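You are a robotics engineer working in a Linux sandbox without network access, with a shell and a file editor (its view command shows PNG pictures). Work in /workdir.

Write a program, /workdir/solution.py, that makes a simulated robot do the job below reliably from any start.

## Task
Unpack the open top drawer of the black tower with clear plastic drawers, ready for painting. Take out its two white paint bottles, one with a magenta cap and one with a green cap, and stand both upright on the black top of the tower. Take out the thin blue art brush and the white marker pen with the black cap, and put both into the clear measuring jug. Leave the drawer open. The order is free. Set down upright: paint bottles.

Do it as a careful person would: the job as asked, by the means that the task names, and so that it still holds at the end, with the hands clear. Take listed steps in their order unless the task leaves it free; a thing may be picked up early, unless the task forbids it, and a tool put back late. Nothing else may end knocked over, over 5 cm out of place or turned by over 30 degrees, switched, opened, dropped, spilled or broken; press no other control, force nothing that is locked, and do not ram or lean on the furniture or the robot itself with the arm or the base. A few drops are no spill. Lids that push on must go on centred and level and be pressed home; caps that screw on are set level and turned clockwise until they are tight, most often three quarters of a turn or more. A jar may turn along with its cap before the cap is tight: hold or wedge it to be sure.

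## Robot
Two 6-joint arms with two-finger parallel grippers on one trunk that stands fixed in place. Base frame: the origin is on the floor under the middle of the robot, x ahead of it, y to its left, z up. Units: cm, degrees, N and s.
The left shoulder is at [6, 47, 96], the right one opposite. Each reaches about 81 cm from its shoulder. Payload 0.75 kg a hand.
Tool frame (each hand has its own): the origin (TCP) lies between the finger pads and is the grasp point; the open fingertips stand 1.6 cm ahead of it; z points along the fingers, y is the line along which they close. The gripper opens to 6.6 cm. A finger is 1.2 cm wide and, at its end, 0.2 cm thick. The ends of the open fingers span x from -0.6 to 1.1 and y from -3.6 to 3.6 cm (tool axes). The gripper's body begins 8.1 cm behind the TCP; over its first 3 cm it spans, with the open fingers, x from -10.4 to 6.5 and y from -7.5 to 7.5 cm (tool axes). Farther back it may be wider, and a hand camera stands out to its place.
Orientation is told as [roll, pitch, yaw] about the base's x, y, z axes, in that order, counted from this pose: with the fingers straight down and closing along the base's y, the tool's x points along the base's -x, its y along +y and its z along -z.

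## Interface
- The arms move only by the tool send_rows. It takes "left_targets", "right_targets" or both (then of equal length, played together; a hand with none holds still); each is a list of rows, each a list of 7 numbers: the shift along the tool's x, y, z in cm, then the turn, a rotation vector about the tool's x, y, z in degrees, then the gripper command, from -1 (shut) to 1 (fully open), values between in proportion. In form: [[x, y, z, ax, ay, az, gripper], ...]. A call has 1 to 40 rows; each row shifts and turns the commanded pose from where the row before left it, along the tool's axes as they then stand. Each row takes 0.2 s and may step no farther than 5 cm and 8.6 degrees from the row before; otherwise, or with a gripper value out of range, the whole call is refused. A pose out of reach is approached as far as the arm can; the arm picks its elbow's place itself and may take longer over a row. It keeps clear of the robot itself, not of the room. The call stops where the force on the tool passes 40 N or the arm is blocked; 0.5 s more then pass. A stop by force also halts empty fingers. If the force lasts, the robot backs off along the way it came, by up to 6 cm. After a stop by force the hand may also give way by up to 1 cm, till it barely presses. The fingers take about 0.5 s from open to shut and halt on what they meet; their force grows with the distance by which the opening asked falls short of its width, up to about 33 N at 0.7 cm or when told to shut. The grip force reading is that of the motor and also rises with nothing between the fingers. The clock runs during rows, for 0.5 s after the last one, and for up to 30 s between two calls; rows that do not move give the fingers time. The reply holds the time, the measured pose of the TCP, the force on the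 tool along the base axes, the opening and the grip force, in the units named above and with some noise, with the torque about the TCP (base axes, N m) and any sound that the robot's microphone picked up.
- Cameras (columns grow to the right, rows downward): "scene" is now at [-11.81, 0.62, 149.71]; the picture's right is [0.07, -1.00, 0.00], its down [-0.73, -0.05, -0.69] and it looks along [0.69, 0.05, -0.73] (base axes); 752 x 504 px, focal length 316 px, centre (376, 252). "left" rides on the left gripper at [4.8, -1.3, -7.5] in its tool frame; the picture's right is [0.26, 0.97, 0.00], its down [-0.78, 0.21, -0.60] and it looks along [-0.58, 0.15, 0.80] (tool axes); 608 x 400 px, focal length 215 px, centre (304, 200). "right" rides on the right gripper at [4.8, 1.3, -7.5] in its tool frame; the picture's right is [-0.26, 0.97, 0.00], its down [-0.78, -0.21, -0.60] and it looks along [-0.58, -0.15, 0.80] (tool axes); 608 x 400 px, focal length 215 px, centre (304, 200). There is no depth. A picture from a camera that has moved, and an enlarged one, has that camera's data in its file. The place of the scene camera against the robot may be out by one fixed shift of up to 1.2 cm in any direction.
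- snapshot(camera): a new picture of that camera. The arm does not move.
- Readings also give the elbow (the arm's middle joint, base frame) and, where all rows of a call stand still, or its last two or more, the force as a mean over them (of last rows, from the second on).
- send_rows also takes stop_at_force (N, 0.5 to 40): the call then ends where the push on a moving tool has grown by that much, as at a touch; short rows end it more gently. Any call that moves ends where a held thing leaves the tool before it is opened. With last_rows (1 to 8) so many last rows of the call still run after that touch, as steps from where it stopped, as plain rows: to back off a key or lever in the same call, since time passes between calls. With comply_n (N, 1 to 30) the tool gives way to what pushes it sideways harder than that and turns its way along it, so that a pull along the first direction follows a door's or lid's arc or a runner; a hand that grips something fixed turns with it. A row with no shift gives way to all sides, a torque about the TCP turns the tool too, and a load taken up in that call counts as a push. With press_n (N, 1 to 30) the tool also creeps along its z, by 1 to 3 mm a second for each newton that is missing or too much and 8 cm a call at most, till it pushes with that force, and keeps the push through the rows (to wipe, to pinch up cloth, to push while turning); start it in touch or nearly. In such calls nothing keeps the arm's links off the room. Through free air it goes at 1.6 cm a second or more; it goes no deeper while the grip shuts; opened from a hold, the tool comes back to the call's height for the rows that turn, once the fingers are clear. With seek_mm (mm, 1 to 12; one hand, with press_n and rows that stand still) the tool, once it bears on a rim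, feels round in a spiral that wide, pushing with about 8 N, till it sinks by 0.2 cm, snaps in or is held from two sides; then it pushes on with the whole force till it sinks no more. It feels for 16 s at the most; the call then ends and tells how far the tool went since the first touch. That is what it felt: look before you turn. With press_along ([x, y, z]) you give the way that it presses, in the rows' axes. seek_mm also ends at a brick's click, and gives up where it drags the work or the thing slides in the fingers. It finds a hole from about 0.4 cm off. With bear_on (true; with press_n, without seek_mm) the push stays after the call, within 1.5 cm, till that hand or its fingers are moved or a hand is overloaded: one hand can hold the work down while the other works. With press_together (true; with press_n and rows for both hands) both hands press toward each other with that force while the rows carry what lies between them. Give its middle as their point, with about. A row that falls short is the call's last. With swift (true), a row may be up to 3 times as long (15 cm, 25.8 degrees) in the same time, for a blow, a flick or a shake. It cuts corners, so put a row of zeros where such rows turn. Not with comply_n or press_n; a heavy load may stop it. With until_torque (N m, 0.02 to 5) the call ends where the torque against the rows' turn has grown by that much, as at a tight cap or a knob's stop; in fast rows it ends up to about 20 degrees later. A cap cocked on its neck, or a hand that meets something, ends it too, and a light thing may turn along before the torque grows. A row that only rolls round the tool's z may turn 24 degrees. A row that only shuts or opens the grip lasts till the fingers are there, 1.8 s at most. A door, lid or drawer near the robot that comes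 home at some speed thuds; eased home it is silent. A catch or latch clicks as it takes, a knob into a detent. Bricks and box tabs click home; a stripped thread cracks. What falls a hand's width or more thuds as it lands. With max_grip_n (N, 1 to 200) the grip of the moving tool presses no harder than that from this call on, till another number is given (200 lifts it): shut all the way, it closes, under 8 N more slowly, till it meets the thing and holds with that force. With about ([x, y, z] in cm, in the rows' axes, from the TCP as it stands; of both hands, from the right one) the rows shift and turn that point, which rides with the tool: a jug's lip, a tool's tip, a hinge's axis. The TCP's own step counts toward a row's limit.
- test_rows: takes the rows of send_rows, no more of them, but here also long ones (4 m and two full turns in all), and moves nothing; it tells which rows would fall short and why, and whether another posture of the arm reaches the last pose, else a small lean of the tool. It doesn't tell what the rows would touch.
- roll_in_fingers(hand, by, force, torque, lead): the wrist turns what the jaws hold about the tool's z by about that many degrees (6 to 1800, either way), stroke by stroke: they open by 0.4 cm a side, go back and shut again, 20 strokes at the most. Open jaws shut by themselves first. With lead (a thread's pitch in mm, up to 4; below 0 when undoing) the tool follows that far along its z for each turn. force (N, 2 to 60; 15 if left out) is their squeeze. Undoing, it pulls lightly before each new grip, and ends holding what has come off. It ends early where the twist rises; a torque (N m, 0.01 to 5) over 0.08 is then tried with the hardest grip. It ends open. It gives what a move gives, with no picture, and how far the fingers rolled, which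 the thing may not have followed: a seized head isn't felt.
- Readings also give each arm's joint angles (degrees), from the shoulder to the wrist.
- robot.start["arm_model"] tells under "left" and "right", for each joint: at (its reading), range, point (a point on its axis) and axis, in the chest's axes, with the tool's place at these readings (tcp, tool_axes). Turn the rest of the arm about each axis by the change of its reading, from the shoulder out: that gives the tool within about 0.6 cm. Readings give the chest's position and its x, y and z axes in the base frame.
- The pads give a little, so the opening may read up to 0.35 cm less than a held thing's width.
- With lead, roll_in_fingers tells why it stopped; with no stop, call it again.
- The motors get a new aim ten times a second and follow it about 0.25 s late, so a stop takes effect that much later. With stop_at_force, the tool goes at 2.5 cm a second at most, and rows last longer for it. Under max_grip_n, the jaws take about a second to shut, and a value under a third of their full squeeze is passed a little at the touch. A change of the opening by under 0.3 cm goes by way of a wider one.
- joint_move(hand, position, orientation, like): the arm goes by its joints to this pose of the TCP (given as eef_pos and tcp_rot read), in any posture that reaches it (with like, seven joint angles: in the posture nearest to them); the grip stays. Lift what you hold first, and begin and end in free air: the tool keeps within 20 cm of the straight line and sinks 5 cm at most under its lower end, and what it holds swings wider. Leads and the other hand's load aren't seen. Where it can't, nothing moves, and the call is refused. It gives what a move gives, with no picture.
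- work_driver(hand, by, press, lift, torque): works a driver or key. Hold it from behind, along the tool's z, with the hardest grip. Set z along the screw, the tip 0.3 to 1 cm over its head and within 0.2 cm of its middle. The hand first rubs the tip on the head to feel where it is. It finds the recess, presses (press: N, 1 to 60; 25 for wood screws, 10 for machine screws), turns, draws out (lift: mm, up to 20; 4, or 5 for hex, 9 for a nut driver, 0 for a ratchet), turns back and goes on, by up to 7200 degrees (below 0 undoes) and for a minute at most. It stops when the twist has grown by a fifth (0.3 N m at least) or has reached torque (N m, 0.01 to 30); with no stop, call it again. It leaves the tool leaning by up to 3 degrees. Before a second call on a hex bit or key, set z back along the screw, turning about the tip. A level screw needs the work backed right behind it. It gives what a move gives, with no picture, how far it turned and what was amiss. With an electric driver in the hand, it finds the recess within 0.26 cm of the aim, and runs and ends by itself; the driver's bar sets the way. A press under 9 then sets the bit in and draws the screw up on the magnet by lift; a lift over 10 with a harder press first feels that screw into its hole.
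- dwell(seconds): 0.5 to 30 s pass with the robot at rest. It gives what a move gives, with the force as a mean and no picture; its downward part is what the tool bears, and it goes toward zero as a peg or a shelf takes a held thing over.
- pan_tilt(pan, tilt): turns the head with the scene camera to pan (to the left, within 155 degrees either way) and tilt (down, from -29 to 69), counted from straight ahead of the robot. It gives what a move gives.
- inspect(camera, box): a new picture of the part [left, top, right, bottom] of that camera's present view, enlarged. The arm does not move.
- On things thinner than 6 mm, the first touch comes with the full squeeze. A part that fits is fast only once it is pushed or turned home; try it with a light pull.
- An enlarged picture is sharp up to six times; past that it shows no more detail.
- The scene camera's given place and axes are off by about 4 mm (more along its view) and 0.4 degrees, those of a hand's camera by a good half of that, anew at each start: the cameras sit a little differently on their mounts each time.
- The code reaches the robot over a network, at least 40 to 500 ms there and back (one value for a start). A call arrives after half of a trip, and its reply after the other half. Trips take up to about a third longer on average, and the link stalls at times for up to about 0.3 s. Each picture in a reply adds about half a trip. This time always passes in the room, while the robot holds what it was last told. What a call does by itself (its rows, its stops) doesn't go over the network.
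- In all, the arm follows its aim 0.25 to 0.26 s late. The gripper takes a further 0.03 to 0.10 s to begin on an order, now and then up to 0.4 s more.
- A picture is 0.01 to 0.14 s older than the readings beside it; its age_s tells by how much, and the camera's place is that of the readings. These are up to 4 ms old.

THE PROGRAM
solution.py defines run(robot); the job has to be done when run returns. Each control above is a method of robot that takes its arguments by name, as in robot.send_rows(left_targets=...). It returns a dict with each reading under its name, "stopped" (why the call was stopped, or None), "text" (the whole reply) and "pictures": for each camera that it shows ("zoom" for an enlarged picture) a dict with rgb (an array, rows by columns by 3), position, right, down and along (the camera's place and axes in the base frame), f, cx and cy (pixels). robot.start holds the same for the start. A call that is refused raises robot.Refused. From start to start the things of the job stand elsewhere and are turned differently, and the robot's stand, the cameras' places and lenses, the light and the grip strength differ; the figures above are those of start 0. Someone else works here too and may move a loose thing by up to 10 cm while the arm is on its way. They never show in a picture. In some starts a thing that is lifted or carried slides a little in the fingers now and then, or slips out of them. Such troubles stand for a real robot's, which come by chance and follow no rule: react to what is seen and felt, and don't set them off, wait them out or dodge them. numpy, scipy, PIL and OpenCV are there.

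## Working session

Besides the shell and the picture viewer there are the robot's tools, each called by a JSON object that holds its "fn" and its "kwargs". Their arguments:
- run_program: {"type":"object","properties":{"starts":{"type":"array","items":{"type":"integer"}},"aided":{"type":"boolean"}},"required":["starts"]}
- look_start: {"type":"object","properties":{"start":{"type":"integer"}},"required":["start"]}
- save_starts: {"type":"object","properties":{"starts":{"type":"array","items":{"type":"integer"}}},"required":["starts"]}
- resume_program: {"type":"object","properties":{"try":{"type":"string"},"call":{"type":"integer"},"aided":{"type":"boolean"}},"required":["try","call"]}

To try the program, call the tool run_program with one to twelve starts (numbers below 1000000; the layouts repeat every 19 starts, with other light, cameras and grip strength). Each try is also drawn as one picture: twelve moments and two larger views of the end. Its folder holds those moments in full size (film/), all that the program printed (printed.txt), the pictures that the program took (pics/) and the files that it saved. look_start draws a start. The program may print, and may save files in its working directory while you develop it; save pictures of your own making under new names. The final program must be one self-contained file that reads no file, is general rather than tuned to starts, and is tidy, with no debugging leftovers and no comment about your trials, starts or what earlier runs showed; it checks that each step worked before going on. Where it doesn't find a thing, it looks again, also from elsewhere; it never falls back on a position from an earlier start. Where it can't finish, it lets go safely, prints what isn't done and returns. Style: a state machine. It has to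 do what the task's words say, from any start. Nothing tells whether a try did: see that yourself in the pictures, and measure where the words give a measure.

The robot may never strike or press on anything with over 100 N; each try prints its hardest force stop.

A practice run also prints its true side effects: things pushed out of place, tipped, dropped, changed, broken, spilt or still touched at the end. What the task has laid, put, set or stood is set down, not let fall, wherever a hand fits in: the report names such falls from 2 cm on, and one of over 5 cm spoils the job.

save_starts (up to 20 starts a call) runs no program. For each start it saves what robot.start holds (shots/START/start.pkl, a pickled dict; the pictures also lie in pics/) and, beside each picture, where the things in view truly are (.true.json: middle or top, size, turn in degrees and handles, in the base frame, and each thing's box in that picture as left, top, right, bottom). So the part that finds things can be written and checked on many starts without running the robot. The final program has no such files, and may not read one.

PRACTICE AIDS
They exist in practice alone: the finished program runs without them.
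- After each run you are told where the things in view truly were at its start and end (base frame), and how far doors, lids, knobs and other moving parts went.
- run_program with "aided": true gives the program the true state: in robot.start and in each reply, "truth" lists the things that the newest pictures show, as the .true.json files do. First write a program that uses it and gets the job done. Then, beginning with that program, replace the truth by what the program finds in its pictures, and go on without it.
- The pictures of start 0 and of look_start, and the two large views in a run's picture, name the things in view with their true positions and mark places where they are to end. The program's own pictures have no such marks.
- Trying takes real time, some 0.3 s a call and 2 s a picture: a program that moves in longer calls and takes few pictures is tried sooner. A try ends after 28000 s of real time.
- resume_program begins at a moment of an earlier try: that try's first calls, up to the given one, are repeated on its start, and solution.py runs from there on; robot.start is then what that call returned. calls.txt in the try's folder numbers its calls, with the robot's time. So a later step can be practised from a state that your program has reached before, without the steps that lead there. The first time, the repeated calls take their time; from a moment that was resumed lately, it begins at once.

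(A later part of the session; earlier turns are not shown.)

```bash
cd /workdir/runs/008_start0; cat trace.txt | cut -c1-200; ls pics | wc -l
```

```text
[0] == locate None
[1]    find_jug jug [0] 0.96 [12.87 -6.74 88.  ] [np.int64(190)]
[1]    end locate tcp [ 46.53   3.24 121.31] q [-36.9  -1.3  61.    0.1 120.8 -36.8] gap 6.63 front 47.2 cpu 6.8
[1] == survey None
[3]    calibrate 21.7 [ 0.49 -0.3  -0.19  0.65 -2.62 -0.63]
[4]    find_jug jug [1, 2] 0.93 [12.6 -7.  88. ] [np.int64(28), np.int64(190), np.int64(270)]
[4]    find_lying magenta 66.5 [1, 2] 0.47 [27.8  19.05 69.1 ] [-0.65 -0.76  0.  ]
[4]    find_upright magenta 66.5 [1, 2] 0.63 [24.65 15.07 66.5 ] [0. 0. 1.]
[4]    find_lying green p 66.5 [1, 2] 0.78 [ 38.87 -10.43  69.1 ] [-0.29 -0.96  0.  ]
[4]    find_upright green p 66.5 [1, 2] 0.94 [ 38.15 -12.61  66.5 ] [0. 0. 1.]
[4]    find_lying marker  66.5 [1, 2] 0.90 [38.6  -0.04 67.45] [-0.04  1.    0.  ]
[4]    find_lying art bru 66.5 [1, 2] 0.98 [18.49 -6.36 66.95] [ 1.   -0.05  0.  ]
[4]    end survey tcp [ 40.99  -5.26 109.46] q [-20.1   6.1  76.9 -10.5  97.2  36. ] gap 6.63 front 44.2 cpu 3.7
[4] == approach magenta paint bottle
[4]    best_grasp [ 1.   14.3  47.    0.73  0.35  1.65] cost 6.8
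[6]    end approach tcp [26.33 12.17 86.33] q [-35.1  33.1  92.5 -54.6  54.7 107.1] gap 4.82 front 44.2 cpu 2.0
[6] == take_aim magenta paint bottle
[7]    calibrate 6.1 [ 0.02  0.3  -0.09 -0.87  0.81  0.16]
[7]    find_near magenta [3] 0.86 [25.13 15.75 66.5 ] [0. 0. 1.]
[7]    end take_aim tcp [26.1  11.96 86.38] q [-35.1  33.1  92.5 -54.6  54.7 107.1] gap 4.82 front 44.2 cpu 0.2
[7] == take magenta paint bottle
[14]    end take tcp [25.22 15.9  83.56] q [-39.7  37.4  91.5 -58.8  51.  108.7] gap 2.71 front 44.2 cpu 0.1 held [10.43  0.    9.56] [-0.73 -0.   -0.68]
[14] == carry magenta paint bottle
[14]    best_put [ 0.61  0.61 10.53  0.22 -0.82  0.21] cost 0.2
[15]    end carry tcp [ 23.62  12.   102.97] q [-38.   25.3  68.7 -34.8  72.5  65.5] gap 2.71 front 44.2 cpu 1.6 held [10.43  0.    9.56] [-0.73 -0.   -0.68]
[15] == check_load magenta paint bottle
[16]    calibrate 3.1 [ 0.11  0.09 -0.06 -0.13 -0.1  -0.53]
[17]    find_jug jug [4, 5] 0.44 [ -9.08 -12.35  88.  ] [np.int64(258), np.int64(38), np.int64(68)]
[17]    find_held magenta [4, 5] 0.82 [25.11 10.62 88.85] [-0.11  0.09  0.99]
[17]    end check_load tcp [ 23.62  11.85 102.94] q [-38.   25.3  68.7 -34.8  72.5  65.5] gap 2.71 front 44.2 cpu 0.8 held [10.3   0.61  9.8 ] [-0.73 -0.04 -0.68]
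[17] == carry magenta paint bottle
[17]    best_put [ 0.6   0.6  10.14  0.7   0.83  1.68] cost 0.2
[18]    end carry tcp [  9.69   9.66 106.38] q [-49.5  43.8  33.6  11.6  59.1 -16.8] gap 2.71 front 44.2 cpu 1.2 held [10.3   0.61  9.8 ] [-0.73 -0.04 -0.68]
[18] == check_load magenta paint bottle
[19]    calibrate 3.9 [ 0.06 -0.11 -0.05  0.27  0.21 -0.2 ]
[20]    find_jug jug [6, 7] 0.63 [12.69 -6.72 88.  ] [np.int64(194), np.int64(30)]
[20]    find_held magenta [6, 7] 0.76 [ 8.77  9.57 91.7 ] [0.12 0.02 0.99]
[20]    end check_load tcp [  9.75   9.78 106.37] q [-49.5  43.8  33.6  11.6  59.1 -16.8] gap 2.71 front 44.2 cpu 0.8 held [ 9.95  0.71 10.81] [-0.64 -0.04 -0.77]
[20] == carry magenta paint bottle
[20]    best_put [ 0.79  0.66  0.72 -0.63  0.98  0.57] cost 0.5
[21]    end carry tcp [ 11.73  10.55 104.85] q [-47.8  43.1  34.4   1.7  65.6  -4.4] gap 2.71 front 44.2 cpu 0.9 held [ 9.95  0.71 10.81] [-0.64 -0.04 -0.77]
[21] == check_load magenta paint bottle
[22]    calibrate 5.4 [-0.26  0.12  0.03  0.2  -0.58 -0.21]
[23]    find_jug jug [8, 9] 0.65 [12.54 -6.75 88.  ] [np.int64(190)]
[23]    find_held magenta [8, 9] 0.77 [12.26 10.65 90.48] [ 0.02 -0.01  1.  ]
[23]    end check_load tcp [ 11.52  10.42 104.98] q [-47.8  43.1  34.4   1.7  65.6  -4.4] gap 2.71 front 44.2 cpu 0.8 held [ 9.78  0.6  10.72] [-0.62 -0.04 -0.79]
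[23] == carry magenta paint bottle
[23]    best_put [ 0.83  0.61  1.08 -0.35 -0.58  1.37] cost 0.7
[24]    end carry tcp [ 12.31   9.93 106.01] q [-47.8  43.   31.9   3.1  69.8  -4.8] gap 2.71 front 44.2 cpu 0.9 held [ 9.78  0.6  10.72] [-0.62 -0.04 -0.79]
[24] == check_load magenta paint bottle
[25]    calibrate 5.6 [0.01 0.   0.   0.01 0.15 0.05]
[26]    find_jug jug [10, 11] 0.69 [12.41 -6.97 88.  ] [np.int64(192), np.int64(76), np.int64(28)]
[26]    find_held magenta [10, 11] 0.78 [13.54  9.86 91.52] [-0.01  0.01  1.  ]
[26]    end check_load tcp [ 12.32   9.93 106.01] q [-47.8  43.   31.9   3.1  69.8  -4.8] gap 2.71 front 44.2 cpu 0.8 held [ 9.83  0.61 10.69] [-0.62 -0.04 -0.78]
[26] == set_down magenta paint bottle
[38]    touch True from 103.42 to 102.27 tips 100.65 foot [13.32  9.6  87.78]
[41]    end set_down tcp [ 15.15   9.51 108.44] q [-47.4  33.3  44.7   2.7  66.1  -4.8] gap 5.3 front 44.2 cpu 0.1
[41] == survey magenta paint bottle
[44]    calibrate 19.1 [ 0.23 -0.13 -0.05  0.25  0.26  0.53]
[45]    find_jug jug [12, 13] 0.92 [12.64 -6.77 88.  ] [np.int64(196), np.int64(270), np.int64(156)]
[45]    find_lying magenta 66.5 [12, 13] 0.29 [18.41 -5.98 69.1 ] [-0.03 -1.    0.  ]
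[45]    find_upright magenta 66.5 [12, 13] 0.36 [ 9.3   2.87 66.5 ] [0. 0. 1.]
[45]    find_lying magenta 88.0 [12, 13] 0.71 [13.62  9.24 90.6 ] [-0.71 -0.71  0.  ]
[45]    find_upright magenta 88.0 [12, 13] 1.01 [14.63  9.94 88.  ] [0. 0. 1.]
[45]    find_lying green p 66.5 [12, 13] 0.79 [ 38.69 -10.71  69.1 ] [-0.3  -0.95  0.  ]
[45]    find_upright green p 66.5 [12, 13] 0.95 [ 38.02 -12.74  66.5 ] [0. 0. 1.]
[45]    find_lying marker  66.5 [12, 13] 0.91 [38.46  0.05 67.45] [-0.05  1.    0.  ]
[45]    find_lying art bru 66.5 [12, 13] 0.97 [17.92 -6.35 66.95] [ 1.   -0.05  0.  ]
[45]    end survey tcp [ 39.82   2.44 110.98] q [-37.2   7.2  71.8   0.7 103.1  12.7] gap 6.61 front 47.2 cpu 4.8
[45] == approach green paint bottle
[45]    best_grasp [ 0.   14.3  71.    0.68 -0.56  3.34] cost 4.2
[47]    end approach tcp [36.98 -7.93 85.14] q [-49.5  43.1  96.3  68.1  86.1  39.9] gap 6.61 front 47.2 cpu 2.0
[47] == take_aim green paint bottle
[48]    calibrate 13.9 [-0.27 -0.47 -0.06 -0.53 -0.78  0.49]
[48]    find_near green p [14] 0.84 [ 38.28 -13.23  66.5 ] [0. 0. 1.]
[48]    end take_aim tcp [37.42 -7.69 84.9 ] q [-49.5  43.1  96.3  68.1  86.1  39.9] gap 6.61 front 47.2 cpu 0.3
[48] == take green paint bottle
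[52]    end take tcp [ 38.52 -13.21  83.12] q [-42.3  45.1  97.7  73.4  81.9  38.3] gap 2.61 front 47.2 cpu 0.0 held [-13.54  -0.     4.6 ] [ 0.95  0.   -0.33]
[52] == carry green paint bottle
[52]    best_put [ 0.47  0.95 38.65  0.27 -0.24  0.13] cost 4.0
[53]    end carry tcp [ 23.3    5.76 109.44] q [-62.8  40.6  45.6  68.7  98.9  98.5] gap 2.61 front 47.2 cpu 1.3 held [-13.54  -0.     4.6 ] [ 0.95  0.   -0.33]
[53] == check_load green paint bottle
[54]    calibrate 13.8 [ 0.26  0.2   0.02  0.1   0.74 -0.07]
[55]    find_jug jug [15, 16] 0.40 [14.94  7.06 88.  ] [np.int64(18), np.int64(356)]
[55]    find_upright magenta 88.0 [15, 16] 0.39 [14.97 10.79 88.  ] [0. 0. 1.]
[55]    find_held green p [15, 16] 0.66 [24.8   7.25 95.63] [-0.12 -0.07  0.99]
[55]    end check_load tcp [ 23.06   5.69 109.64] q [-62.8  40.6  45.6  68.7  98.9  98.5] gap 2.61 front 47.2 cpu 1.0 held [-13.66   0.28   3.87] [ 0.95 -0.01 -0.31]
[55] == carry green paint bottle
[55]    best_put [ 0.47  0.95 39.18 -1.    1.    2.28] cost 4.7
[56]    end carry tcp [  7.07  14.58 105.96] q [-62.7  53.5  31.7  64.9  55.8 111. ] gap 2.61 front 47.2 cpu 0.9 held [-13.66   0.28   3.87] [ 0.95 -0.01 -0.31]
[56] == check_load green paint bottle
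[57]    calibrate 6.8 [ 0.13 -0.09  0.07 -0.09  0.21 -0.09]
[58]    find_jug jug [17, 18] 0.64 [12.48 -6.93 88.  ] [np.int64(196)]
[58]    find_upright magenta 88.0 [17, 18] 0.37 [14.32  9.81 88.  ] [0. 0. 1.]
[58]    find_held green p [17, 18] 0.68 [ 7.36 15.11 91.81] [ 0.01 -0.01  1.  ]
[58]    end check_load tcp [  7.03  14.45 106.06] q [-62.7  53.5  31.7  64.9  55.8 111. ] gap 2.61 front 47.2 cpu 1.1 held [-13.73   0.46   3.88] [ 0.95 -0.02 -0.31]
[58] == carry green paint bottle
[58]    best_put [ 0.48  0.95 39.67 -0.99  0.67  0.56] cost 4.7
[59]    end carry tcp [  7.26  14.71 106.2 ] q [-63.2  53.6  31.5  65.8  56.8 110.8] gap 2.61 front 47.2 cpu 0.9 held [-13.73   0.46   3.88] [ 0.95 -0.02 -0.31]
[59] == check_load green paint bottle
[60]    calibrate 6.2 [-0.08 -0.01  0.    0.06 -0.11  0.18]
[61]    find_jug jug [19, 20] 0.67 [12.34 -7.37 88.  ] [np.int64(196)]
[61]    find_upright magenta 88.0 [19, 20] 0.39 [14.42 10.17 88.  ] [0. 0. 1.]
[61]    find_held green p [19, 20] 0.68 [ 7.66 15.17 91.86] [0. 0. 1.]
[61]    end check_load tcp [  7.28  14.71 106.12] q [-63.2  53.6  31.5  65.8  56.8 110.8] gap 2.61 front 47.2 cpu 1.1 held [-13.73   0.46   3.87] [ 0.95 -0.02 -0.31]
[61] == set_down green paint bottle
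[74]    touch True from 103.75 to 102.45 tips 101.72 foot [ 7.78 15.51 88.19]
[77]    end set_down tcp [ 11.46  17.65 106.71] q [-67.4  42.4  51.3  72.3  57.1  99.7] gap 5.18 front 47.2 cpu 0.1
[77] == survey green paint bottle
[80]    calibrate 26.0 [ 0.16 -0.04  0.01  0.33  0.12  0.04]
[81]    find_jug jug [21, 22] 0.93 [12.55 -7.14 88.  ] [np.int64(190), np.int64(160)]
[81]    find_lying magenta 66.5 [21, 22] 0.30 [18.3   7.12 69.1 ] [0.02 1.   0.  ]
[81]    find_upright magenta 66.5 [21, 22] 0.40 [ 9.5   3.48 66.5 ] [0. 0. 1.]
[81]    find_lying magenta 88.0 [21, 22] 0.72 [ 1.29 10.81 90.6 ] [ 0.99 -0.13  0.  ]
[81]    find_upright magenta 88.0 [21, 22] 0.99 [14.46  9.99 88.  ] [0. 0. 1.]
[81]    find_lying green p 66.5 [21, 22] 0.30 [18.25  7.12 69.1 ] [0.03 1.   0.  ]
[81]    find_upright green p 66.5 [21, 22] 0.32 [18.01 18.56 66.5 ] [0. 0. 1.]
[81]    find_lying green p 88.0 [21, 22] 0.79 [-2.65  7.14 90.6 ] [0.78 0.63 0.  ]
[81]    find_upright green p 88.0 [21, 22] 0.95 [ 7.68 15.07 88.  ] [0. 0. 1.]
[81]    find_lying marker  66.5 [21, 22] 0.89 [38.47 -0.01 67.45] [-0.05  1.    0.  ]
[81]    find_lying art bru 66.5 [21, 22] 0.97 [18.31 -6.3  66.95] [ 1.   -0.05  0.  ]
[81]    end survey tcp [ 40.42   5.38 112.23] q [-43.5   4.4  73.    4.8 102.4   4.8] gap 6.59 front 47.2 cpu 4.7
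[81] == approach marker pen
[81]    best_grasp [ 0.   11.4  61.    0.68 -0.39  3.4 ] cost 6.5
[83]    end approach tcp [37.65 -1.33 74.3 ] q [-22.2  45.9  88.9 -23.3  68.7 121.3] gap 5.27 front 47.2 cpu 1.8
[83] == take_aim marker pen
[84]    calibrate 12.2 [ 0.25  0.2  -0.1  -0.73  0.4   0.13]
[84]    find_near marker  [23] 0.97 [38.63  0.54 67.45] [-0.04  1.    0.  ]
[84]    end take_aim tcp [37.47 -1.61 74.23] q [-22.2  45.9  88.9 -23.3  68.7 121.3] gap 5.27 front 47.2 cpu 0.2
[84] == take marker pen
[91]    touch True from 69.16 to 68.83 tips 66.70
[96]    touch True from 68.63 to 68.60 tips 66.72
[98]    end take tcp [38.56  1.73 70.94] q [-25.6  48.7  92.4 -25.6  63.8 123.6] gap 1.68 front 47.2 cpu 0.1 held [ 1.39 -0.    0.12] [-0.87 -0.    0.48]
[98] == carry marker pen
[98]    best_put [-0.15  0.25 19.51 -0.31 -0.29  1.49] cost 4.9
[99]    end carry tcp [ 24.43  -1.34 102.19] q [-34.4  29.9  55.8  -3.4  84.  136.9] gap 1.68 front 47.2 cpu 1.4 held [ 1.39 -0.    0.12] [-0.87 -0.    0.48]
[99] == check_load marker pen
[100]    calibrate 14.0 [-0.08  0.05 -0.21 -0.09  0.23 -0.35]
[101]    find_jug jug [24, 25] 0.72 [12.44 -6.69 88.  ] [np.int64(14), np.int64(192)]
[101]    find_upright green p 88.0 [24, 25] 0.94 [ 7.85 15.09 88.  ] [0. 0. 1.]
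[101]    find_upright magenta 88.0 [24, 25] 0.93 [14.58  9.94 88.  ] [0. 0. 1.]
[101]    find_held marker  [24, 25] 0.86 [ 23.12  -2.86 102.36] [ 0.39  0.76 -0.52]
[101]    end check_load tcp [ 24.49  -1.26 102.39] q [-34.4  29.9  55.8  -3.4  84.  136.9] gap 1.68 front 47.2 cpu 1.3 held [2.08 0.15 0.28] [-0.89  0.02  0.45]
[101] == carry marker pen
[101]    best_put [-0.03  0.02 22.77 -0.35 -0.24  2.47] cost 7.1
[102]    end carry tcp [ 10.68  -7.2  106.51] q [-38.8  47.5  29.1  24.9  62.  150.3] gap 1.68 front 47.2 cpu 1.0 held [2.08 0.15 0.28] [-0.89  0.02  0.45]
[102] == check_load marker pen
[103]    calibrate 8.3 [-0.16  0.03  0.12  0.15 -0.22  0.27]
[104]    find_jug jug [26, 27] 0.72 [12.67 -6.93 88.  ] [np.int64(190)]
[104]    find_upright green p 88.0 [26, 27] 0.86 [ 7.94 15.18 88.  ] [0. 0. 1.]
[104]    find_upright magenta 88.0 [26, 27] 0.86 [14.47 10.09 88.  ] [0. 0. 1.]
[104]    find_held marker  [26, 27] 0.69 [  8.88  -8.27 107.66] [ 0.22  0.17 -0.96]
[104]    end check_load tcp [ 10.67  -7.16 106.32] q [-38.8  47.5  29.1  24.9  62.  150.3] gap 1.68 front 47.2 cpu 1.4 held [2.4  0.05 0.7 ] [-0.91  0.04  0.42]
[104] == set_down marker pen
[111]    end set_down tcp [ 14.77  -5.49 108.06] q [-40.4  31.6  55.2  30.7  52.  143.2] gap 3.21 front 47.2 cpu 0.1
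[111] == survey marker pen
[114]    calibrate 23.2 [ 0.02 -0.05  0.06 -0.1   0.1   0.  ]
[115]    find_jug jug [28, 29] 0.93 [12.61 -7.04 88.  ] [np.int64(192), np.int64(18), np.int64(220)]
[115]    find_lying magenta 66.5 [28, 29] 0.27 [ 31.82 -10.46  69.1 ] [1. 0. 0.]
[115]    find_upright magenta 66.5 [28, 29] 0.40 [ 9.53  3.47 66.5 ] [0. 0. 1.]
[115]    find_lying magenta 88.0 [28, 29] 0.72 [13.34  8.93 90.6 ] [-0.71 -0.71  0.  ]
[115]    find_upright magenta 88.0 [28, 29] 1.01 [14.63  9.98 88.  ] [0. 0. 1.]
[115]    find_lying green p 66.5 [28, 29] 0.27 [ 31.82 -10.45  69.1 ] [1. 0. 0.]
[115]    find_upright green p 66.5 [28, 29] 0.24 [47.43 -8.9  66.5 ] [0. 0. 1.]
[115]    find_lying green p 88.0 [28, 29] 0.77 [ 6.62 14.43 90.6 ] [-0.79 -0.61  0.  ]
[115]    find_upright green p 88.0 [28, 29] 0.92 [ 7.66 15.06 88.  ] [0. 0. 1.]
[115]    find_lying marker  66.5 [28, 29] 0.54 [ 3.63 13.63 67.45] [0.87 0.5  0.  ]
[115]    find_lying marker  88.0 [28, 29] 0.68 [-9.12 -2.39 88.95] [-0.68 -0.73  0.  ]
[115]    find_in_jug marker  [28, 29] 0.75 [  7.6   -7.7  100.67] [ 0.33  0.03 -0.94]
[115]    find_lying art bru 66.5 [28, 29] 0.98 [18.55 -6.37 66.95] [ 1.   -0.05  0.  ]
[115]    end survey tcp [ 40.96  -7.2  109.11] q [-17.1   7.6  75.9 -12.   96.7  41.7] gap 6.58 front 47.2 cpu 5.5
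[115] == approach art brush
[115]    best_grasp [ 0.   15.5  78.    0.12  0.05  3.4 ] cost 1.5
[117]    end approach tcp [35.58 -7.37 74.73] q [-24.7  35.3 104.7  -4.3  30.8  29.1] gap 4.31 front 47.2 cpu 2.3
[117] == take_aim art brush
[118]    calibrate 12.3 [ 0.05 -0.17  0.09  0.12  0.07 -0.16]
[118]    find_near art bru [30] 0.22 [19.71 -2.13 66.95] [ 0.98 -0.18  0.  ]
[118]    end take_aim tcp [35.62 -7.2  74.62] q [-24.7  35.3 104.7  -4.3  30.8  29.1] gap 4.31 front 47.2 cpu 0.2
[118] PRINT take_aim: the thing is not where it was
[118] == recover art brush
[118]    end recover tcp [35.62 -7.2  74.62] q [-24.7  35.3 104.7  -4.3  30.8  29.1] gap 4.31 front 47.2 cpu 0.0
[118] == survey art brush
[121]    calibrate 27.4 [-0.12  0.04  0.04 -0.19  0.08  0.05]
[122]    find_jug jug [31, 32] 0.92 [12.56 -7.06 88.  ] [np.int64(190), np.int64(30)]
[122]    find_lying magenta 66.5 [31, 32] 0.29 [31.15 12.9  69.1 ] [-0.82  0.57  0.  ]
[122]    find_upright magenta 66.5 [31, 32] 0.40 [ 9.41  3.14 66.5 ] [0. 0. 1.]
[122]    find_lying magenta 88.0 [31, 32] 0.73 [13.35  8.97 90.6 ] [-0.71 -0.71  0.  ]
[122]    find_upright magenta 88.0 [31, 32] 0.99 [14.54  9.89 88.  ] [0. 0. 1.]
[122]    find_lying green p 66.5 [31, 32] 0.29 [31.15 12.91 69.1 ] [-0.82  0.57  0.  ]
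[122]    find_upright green p 66.5 [31, 32] 0.30 [17.75 17.91 66.5 ] [0. 0. 1.]
[122]    find_lying green p 88.0 [31, 32] 0.77 [ 6.37 14.35 90.6 ] [-0.78 -0.62  0.  ]
[122]    find_upright green p 88.0 [31, 32] 0.90 [ 7.67 15.02 88.  ] [0. 0. 1.]
[122]    find_lying marker  66.5 [31, 32] 0.57 [22.7  16.88 67.45] [-0.97  0.25  0.  ]
[122]    find_lying marker  88.0 [31, 32] 0.66 [-9.11 -2.4  88.95] [-0.68 -0.73  0.  ]
[122]    find_in_jug marker  [31, 32] 0.76 [  7.55  -7.69 100.67] [ 0.34  0.03 -0.94]
[122]    find_lying art bru 66.5 [31, 32] 0.96 [20.29 -2.14 66.95] [0.93 0.38 0.  ]
[122]    find_lying art bru 88.0 [31, 32] 0.42 [-5.78 24.72 88.45] [ 0.85 -0.52  0.  ]
[122]    find_in_jug art bru [31, 32] 0.12 [  6.93  -9.88 112.87] [ 0.11  0.05 -0.99]
[122]    end survey tcp [ 43.17  -1.99 108.79] q [-26.4  -2.5  88.2  -4.7  90.4  27.5] gap 6.6 front 47.2 cpu 5.7
[122] == approach art brush
[122]    best_grasp [ 0.   15.5  78.    0.28  0.09  3.4 ] cost 1.4
[124]    end approach tcp [35.42  4.64 74.81] q [-44.   32.4 110.6  16.3  28.8 -32.4] gap 4.32 front 47.2 cpu 1.9
[124] == take_aim art brush
[125]    calibrate 13.7 [-0.   -0.01  0.06  0.19  0.    0.09]
[125]    find_near art bru [33] 0.99 [20.42 -2.11 66.95] [0.93 0.38 0.  ]
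[125]    end take_aim tcp [35.4   4.64 74.75] q [-44.   32.4 110.6  16.3  28.8 -32.4] gap 4.32 front 47.2 cpu 0.2
[125] == take art brush
[134]    touch True from 69.01 to 68.38 tips 66.62
[136]    end take tcp [34.97  3.96 70.89] q [-43.3  39.1 108.   19.3  25.6 -36. ] gap 0.66 front 47.2 cpu 0.1 held [-14.79   0.     4.5 ] [ 0.98 -0.   -0.21]
[136] == carry art brush
[136]    best_put [  0.72   0.09 -23.62  -0.62   0.05   0.  ] cost 1.0
[137]    end carry tcp [ 26.56  -2.27 103.11] q [ -31.    21.1   69.1   -7.1   74.5 -103.7] gap 0.66 front 47.2 cpu 2.0 held [-14.79   0.     4.5 ] [ 0.98 -0.   -0.21]
[137] == check_load art brush
[138]    calibrate 18.2 [-0.02  0.03 -0.16 -0.4   0.07 -0.04]
[139]    find_jug jug [34, 35] 0.86 [12.79 -6.7  88.  ] [np.int64(192), np.int64(268)]
[139]    find_upright green p 88.0 [34, 35] 0.86 [ 7.95 15.28 88.  ] [0. 0. 1.]
[139]    find_upright magenta 88.0 [34, 35] 0.86 [14.33  9.97 88.  ] [0. 0. 1.]
[139]    find_held art bru [34, 35] 0.75 [ 32.63 -14.82  95.75] [-0.41  0.82  0.4 ]
[139]    end check_load tcp [ 26.64  -2.28 103.25] q [ -31.    21.1   69.1   -7.1   74.5 -103.7] gap 0.66 front 47.2 cpu 1.5 held [-15.21   0.51   4.17] [ 0.98 -0.03 -0.18]
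[139] == carry art brush
[139]    best_put [  0.64   0.11 -30.5   -0.56   0.09   0.14] cost 0.9
[140]    end carry tcp [ 11.07  -5.84 108.23] q [ -25.1   40.    45.6  -42.8   51.4 -127.2] gap 0.66 front 47.2 cpu 1.5 held [-15.21   0.51   4.17] [ 0.98 -0.03 -0.18]
[140] == check_load art brush
[141]    calibrate 6.6 [ 0.01 -0.06 -0.04  0.09 -0.02  0.08]
[142]    find_jug jug [36, 37] 0.84 [12.88 -6.72 88.  ] [np.int64(190)]
[142]    find_upright green p 88.0 [36, 37] 0.94 [ 7.9  15.21 88.  ] [0. 0. 1.]
[142]    find_upright magenta 88.0 [36, 37] 0.89 [14.76 10.25 88.  ] [0. 0. 1.]
[142]    find_held art bru [36, 37] 0.79 [13.86 -6.59 92.62] [-0.28  0.08  0.96]
[142]    end check_load tcp [ 11.08  -5.91 108.25] q [ -25.1   40.    45.6  -42.8   51.4 -127.2] gap 0.66 front 47.2 cpu 1.4 held [-15.06   0.02   5.07] [ 0.98 -0.   -0.21]
[142] == set_down art brush
[149]    end set_down tcp [ 15.34  -7.31 110.07] q [ -21.9   31.1   57.   -45.6   52.9 -124.3] gap 2.19 front 47.2 cpu 0.1
[149] == survey art brush
[152]    calibrate 28.4 [ 0.09  0.04  0.01  0.06 -0.03 -0.08]
[153]    find_jug jug [38, 39] 0.90 [12.63 -6.75 88.  ] [np.int64(192)]
[153]    find_lying magenta 66.5 [38, 39] 0.30 [ 33.54 -18.58  69.1 ] [0.99 0.16 0.  ]
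[153]    find_upright magenta 66.5 [38, 39] 0.41 [ 9.24  2.86 66.5 ] [0. 0. 1.]
[153]    find_lying magenta 88.0 [38, 39] 0.73 [13.34  8.94 90.6 ] [-0.71 -0.71  0.  ]
[153]    find_upright magenta 88.0 [38, 39] 0.98 [14.46  9.94 88.  ] [0. 0. 1.]
[153]    find_lying green p 66.5 [38, 39] 0.30 [ 33.49 -18.62  69.1 ] [0.99 0.17 0.  ]
[153]    find_upright green p 66.5 [38, 39] 0.28 [20.7  17.85 66.5 ] [0. 0. 1.]
[153]    find_lying green p 88.0 [38, 39] 0.78 [ 6.62 14.44 90.6 ] [-0.79 -0.61  0.  ]
[153]    find_upright green p 88.0 [38, 39] 0.87 [ 7.6  15.04 88.  ] [0. 0. 1.]
[153]    find_lying marker  66.5 [38, 39] 0.45 [ 5.21 11.62 67.45] [0.75 0.66 0.  ]
[153]    find_lying marker  88.0 [38, 39] 0.67 [-9.09 -2.42 88.95] [-0.68 -0.73  0.  ]
[153]    find_in_jug marker  [38, 39] 0.70 [  7.94  -8.63 100.83] [ 0.3   0.1  -0.95]
[153]    find_lying art bru 66.5 [38, 39] 0.25 [47.51 29.28 66.95] [-0.03 -1.    0.  ]
[153]    find_lying art bru 88.0 [38, 39] 0.73 [  7.47 -12.92  88.45] [-0.82 -0.57  0.  ]
[153]    find_in_jug art bru [38, 39] 0.68 [16.23 -6.41 88.72] [-0.53  0.03  0.85]
[153]    end survey tcp [ 46.83 -12.67 102.41] q [  1.2   4.8  95.3 -25.3  86.7  66.1] gap 6.62 front 47.2 cpu 6.0
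[153] PRINT All four things are in their places.
86
```

View /workdir/runs/008_start0/film.png

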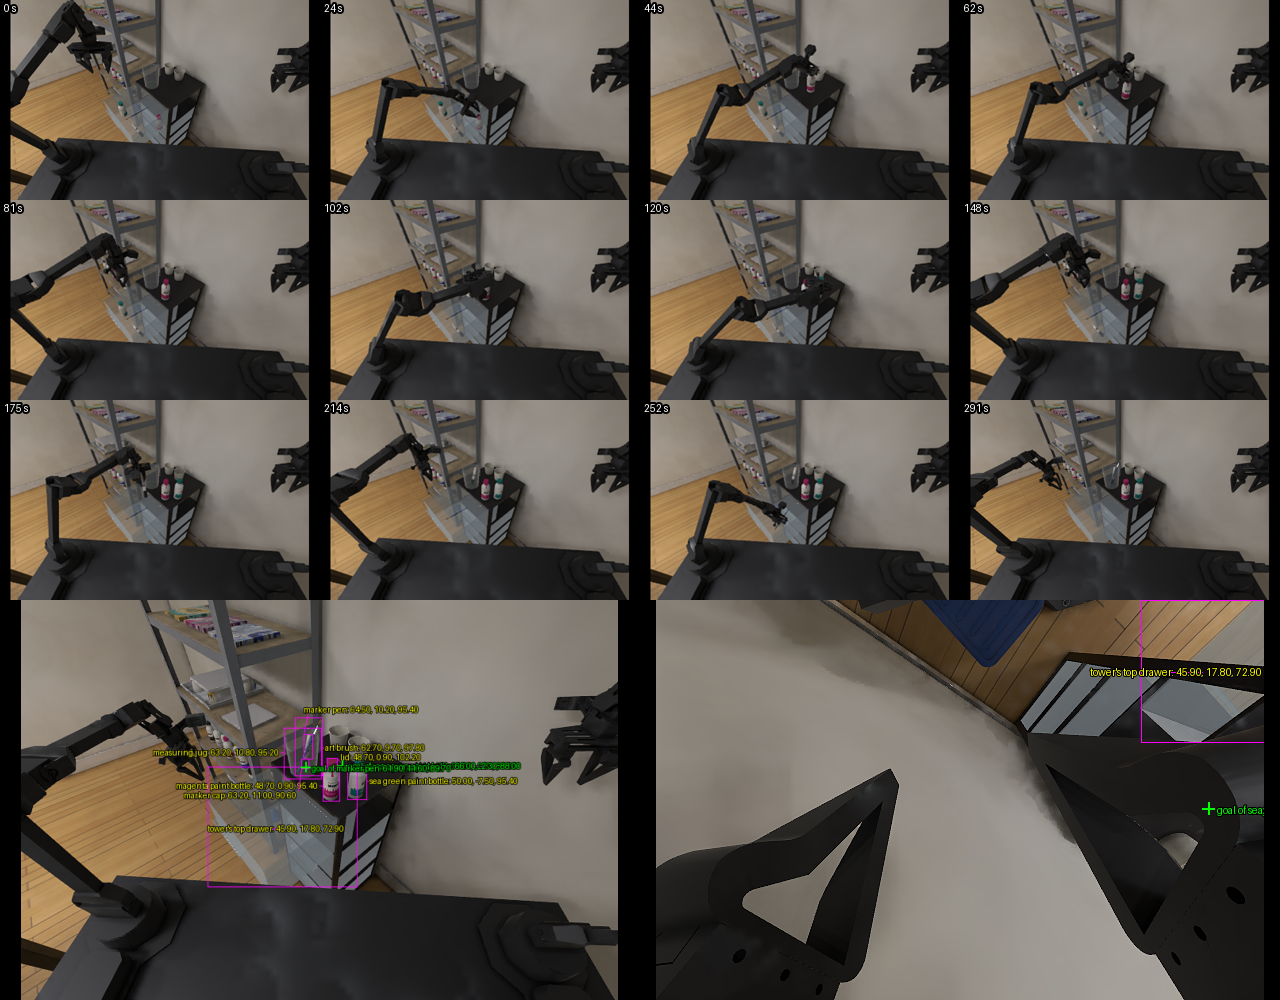

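```bash
cd /workdir; ls; ls runs; wc -l src/*.py dev/prog.py; cat dev/build.py; cat solution.py
```

```text
dev
pics
runs
shots
solution.py
src
start0
tools_sum.py
v
002_start0
003_start0
003_start1
004_start1
005_start0
006_start0
006_start19
007_start0
008_start0
   215 src/a_base.py
   325 src/b_plan.py
   192 src/c_view.py
   211 src/d_find.py
    75 src/e_hand.py
   308 src/f_job.py
  1326 dev/prog.py
  2652 total
import glob
src=''.join(open(f).read() for f in sorted(glob.glob('/workdir/src/[a-z]_*.py')))
open('/workdir/dev/prog.py','w').write(src.rstrip()+'\n')
print(src.count('\n'),'lines')
import sys
sys.path.insert(0,'/workdir/dev')
import wrap
def run(robot):
    wrap.go(robot)
```

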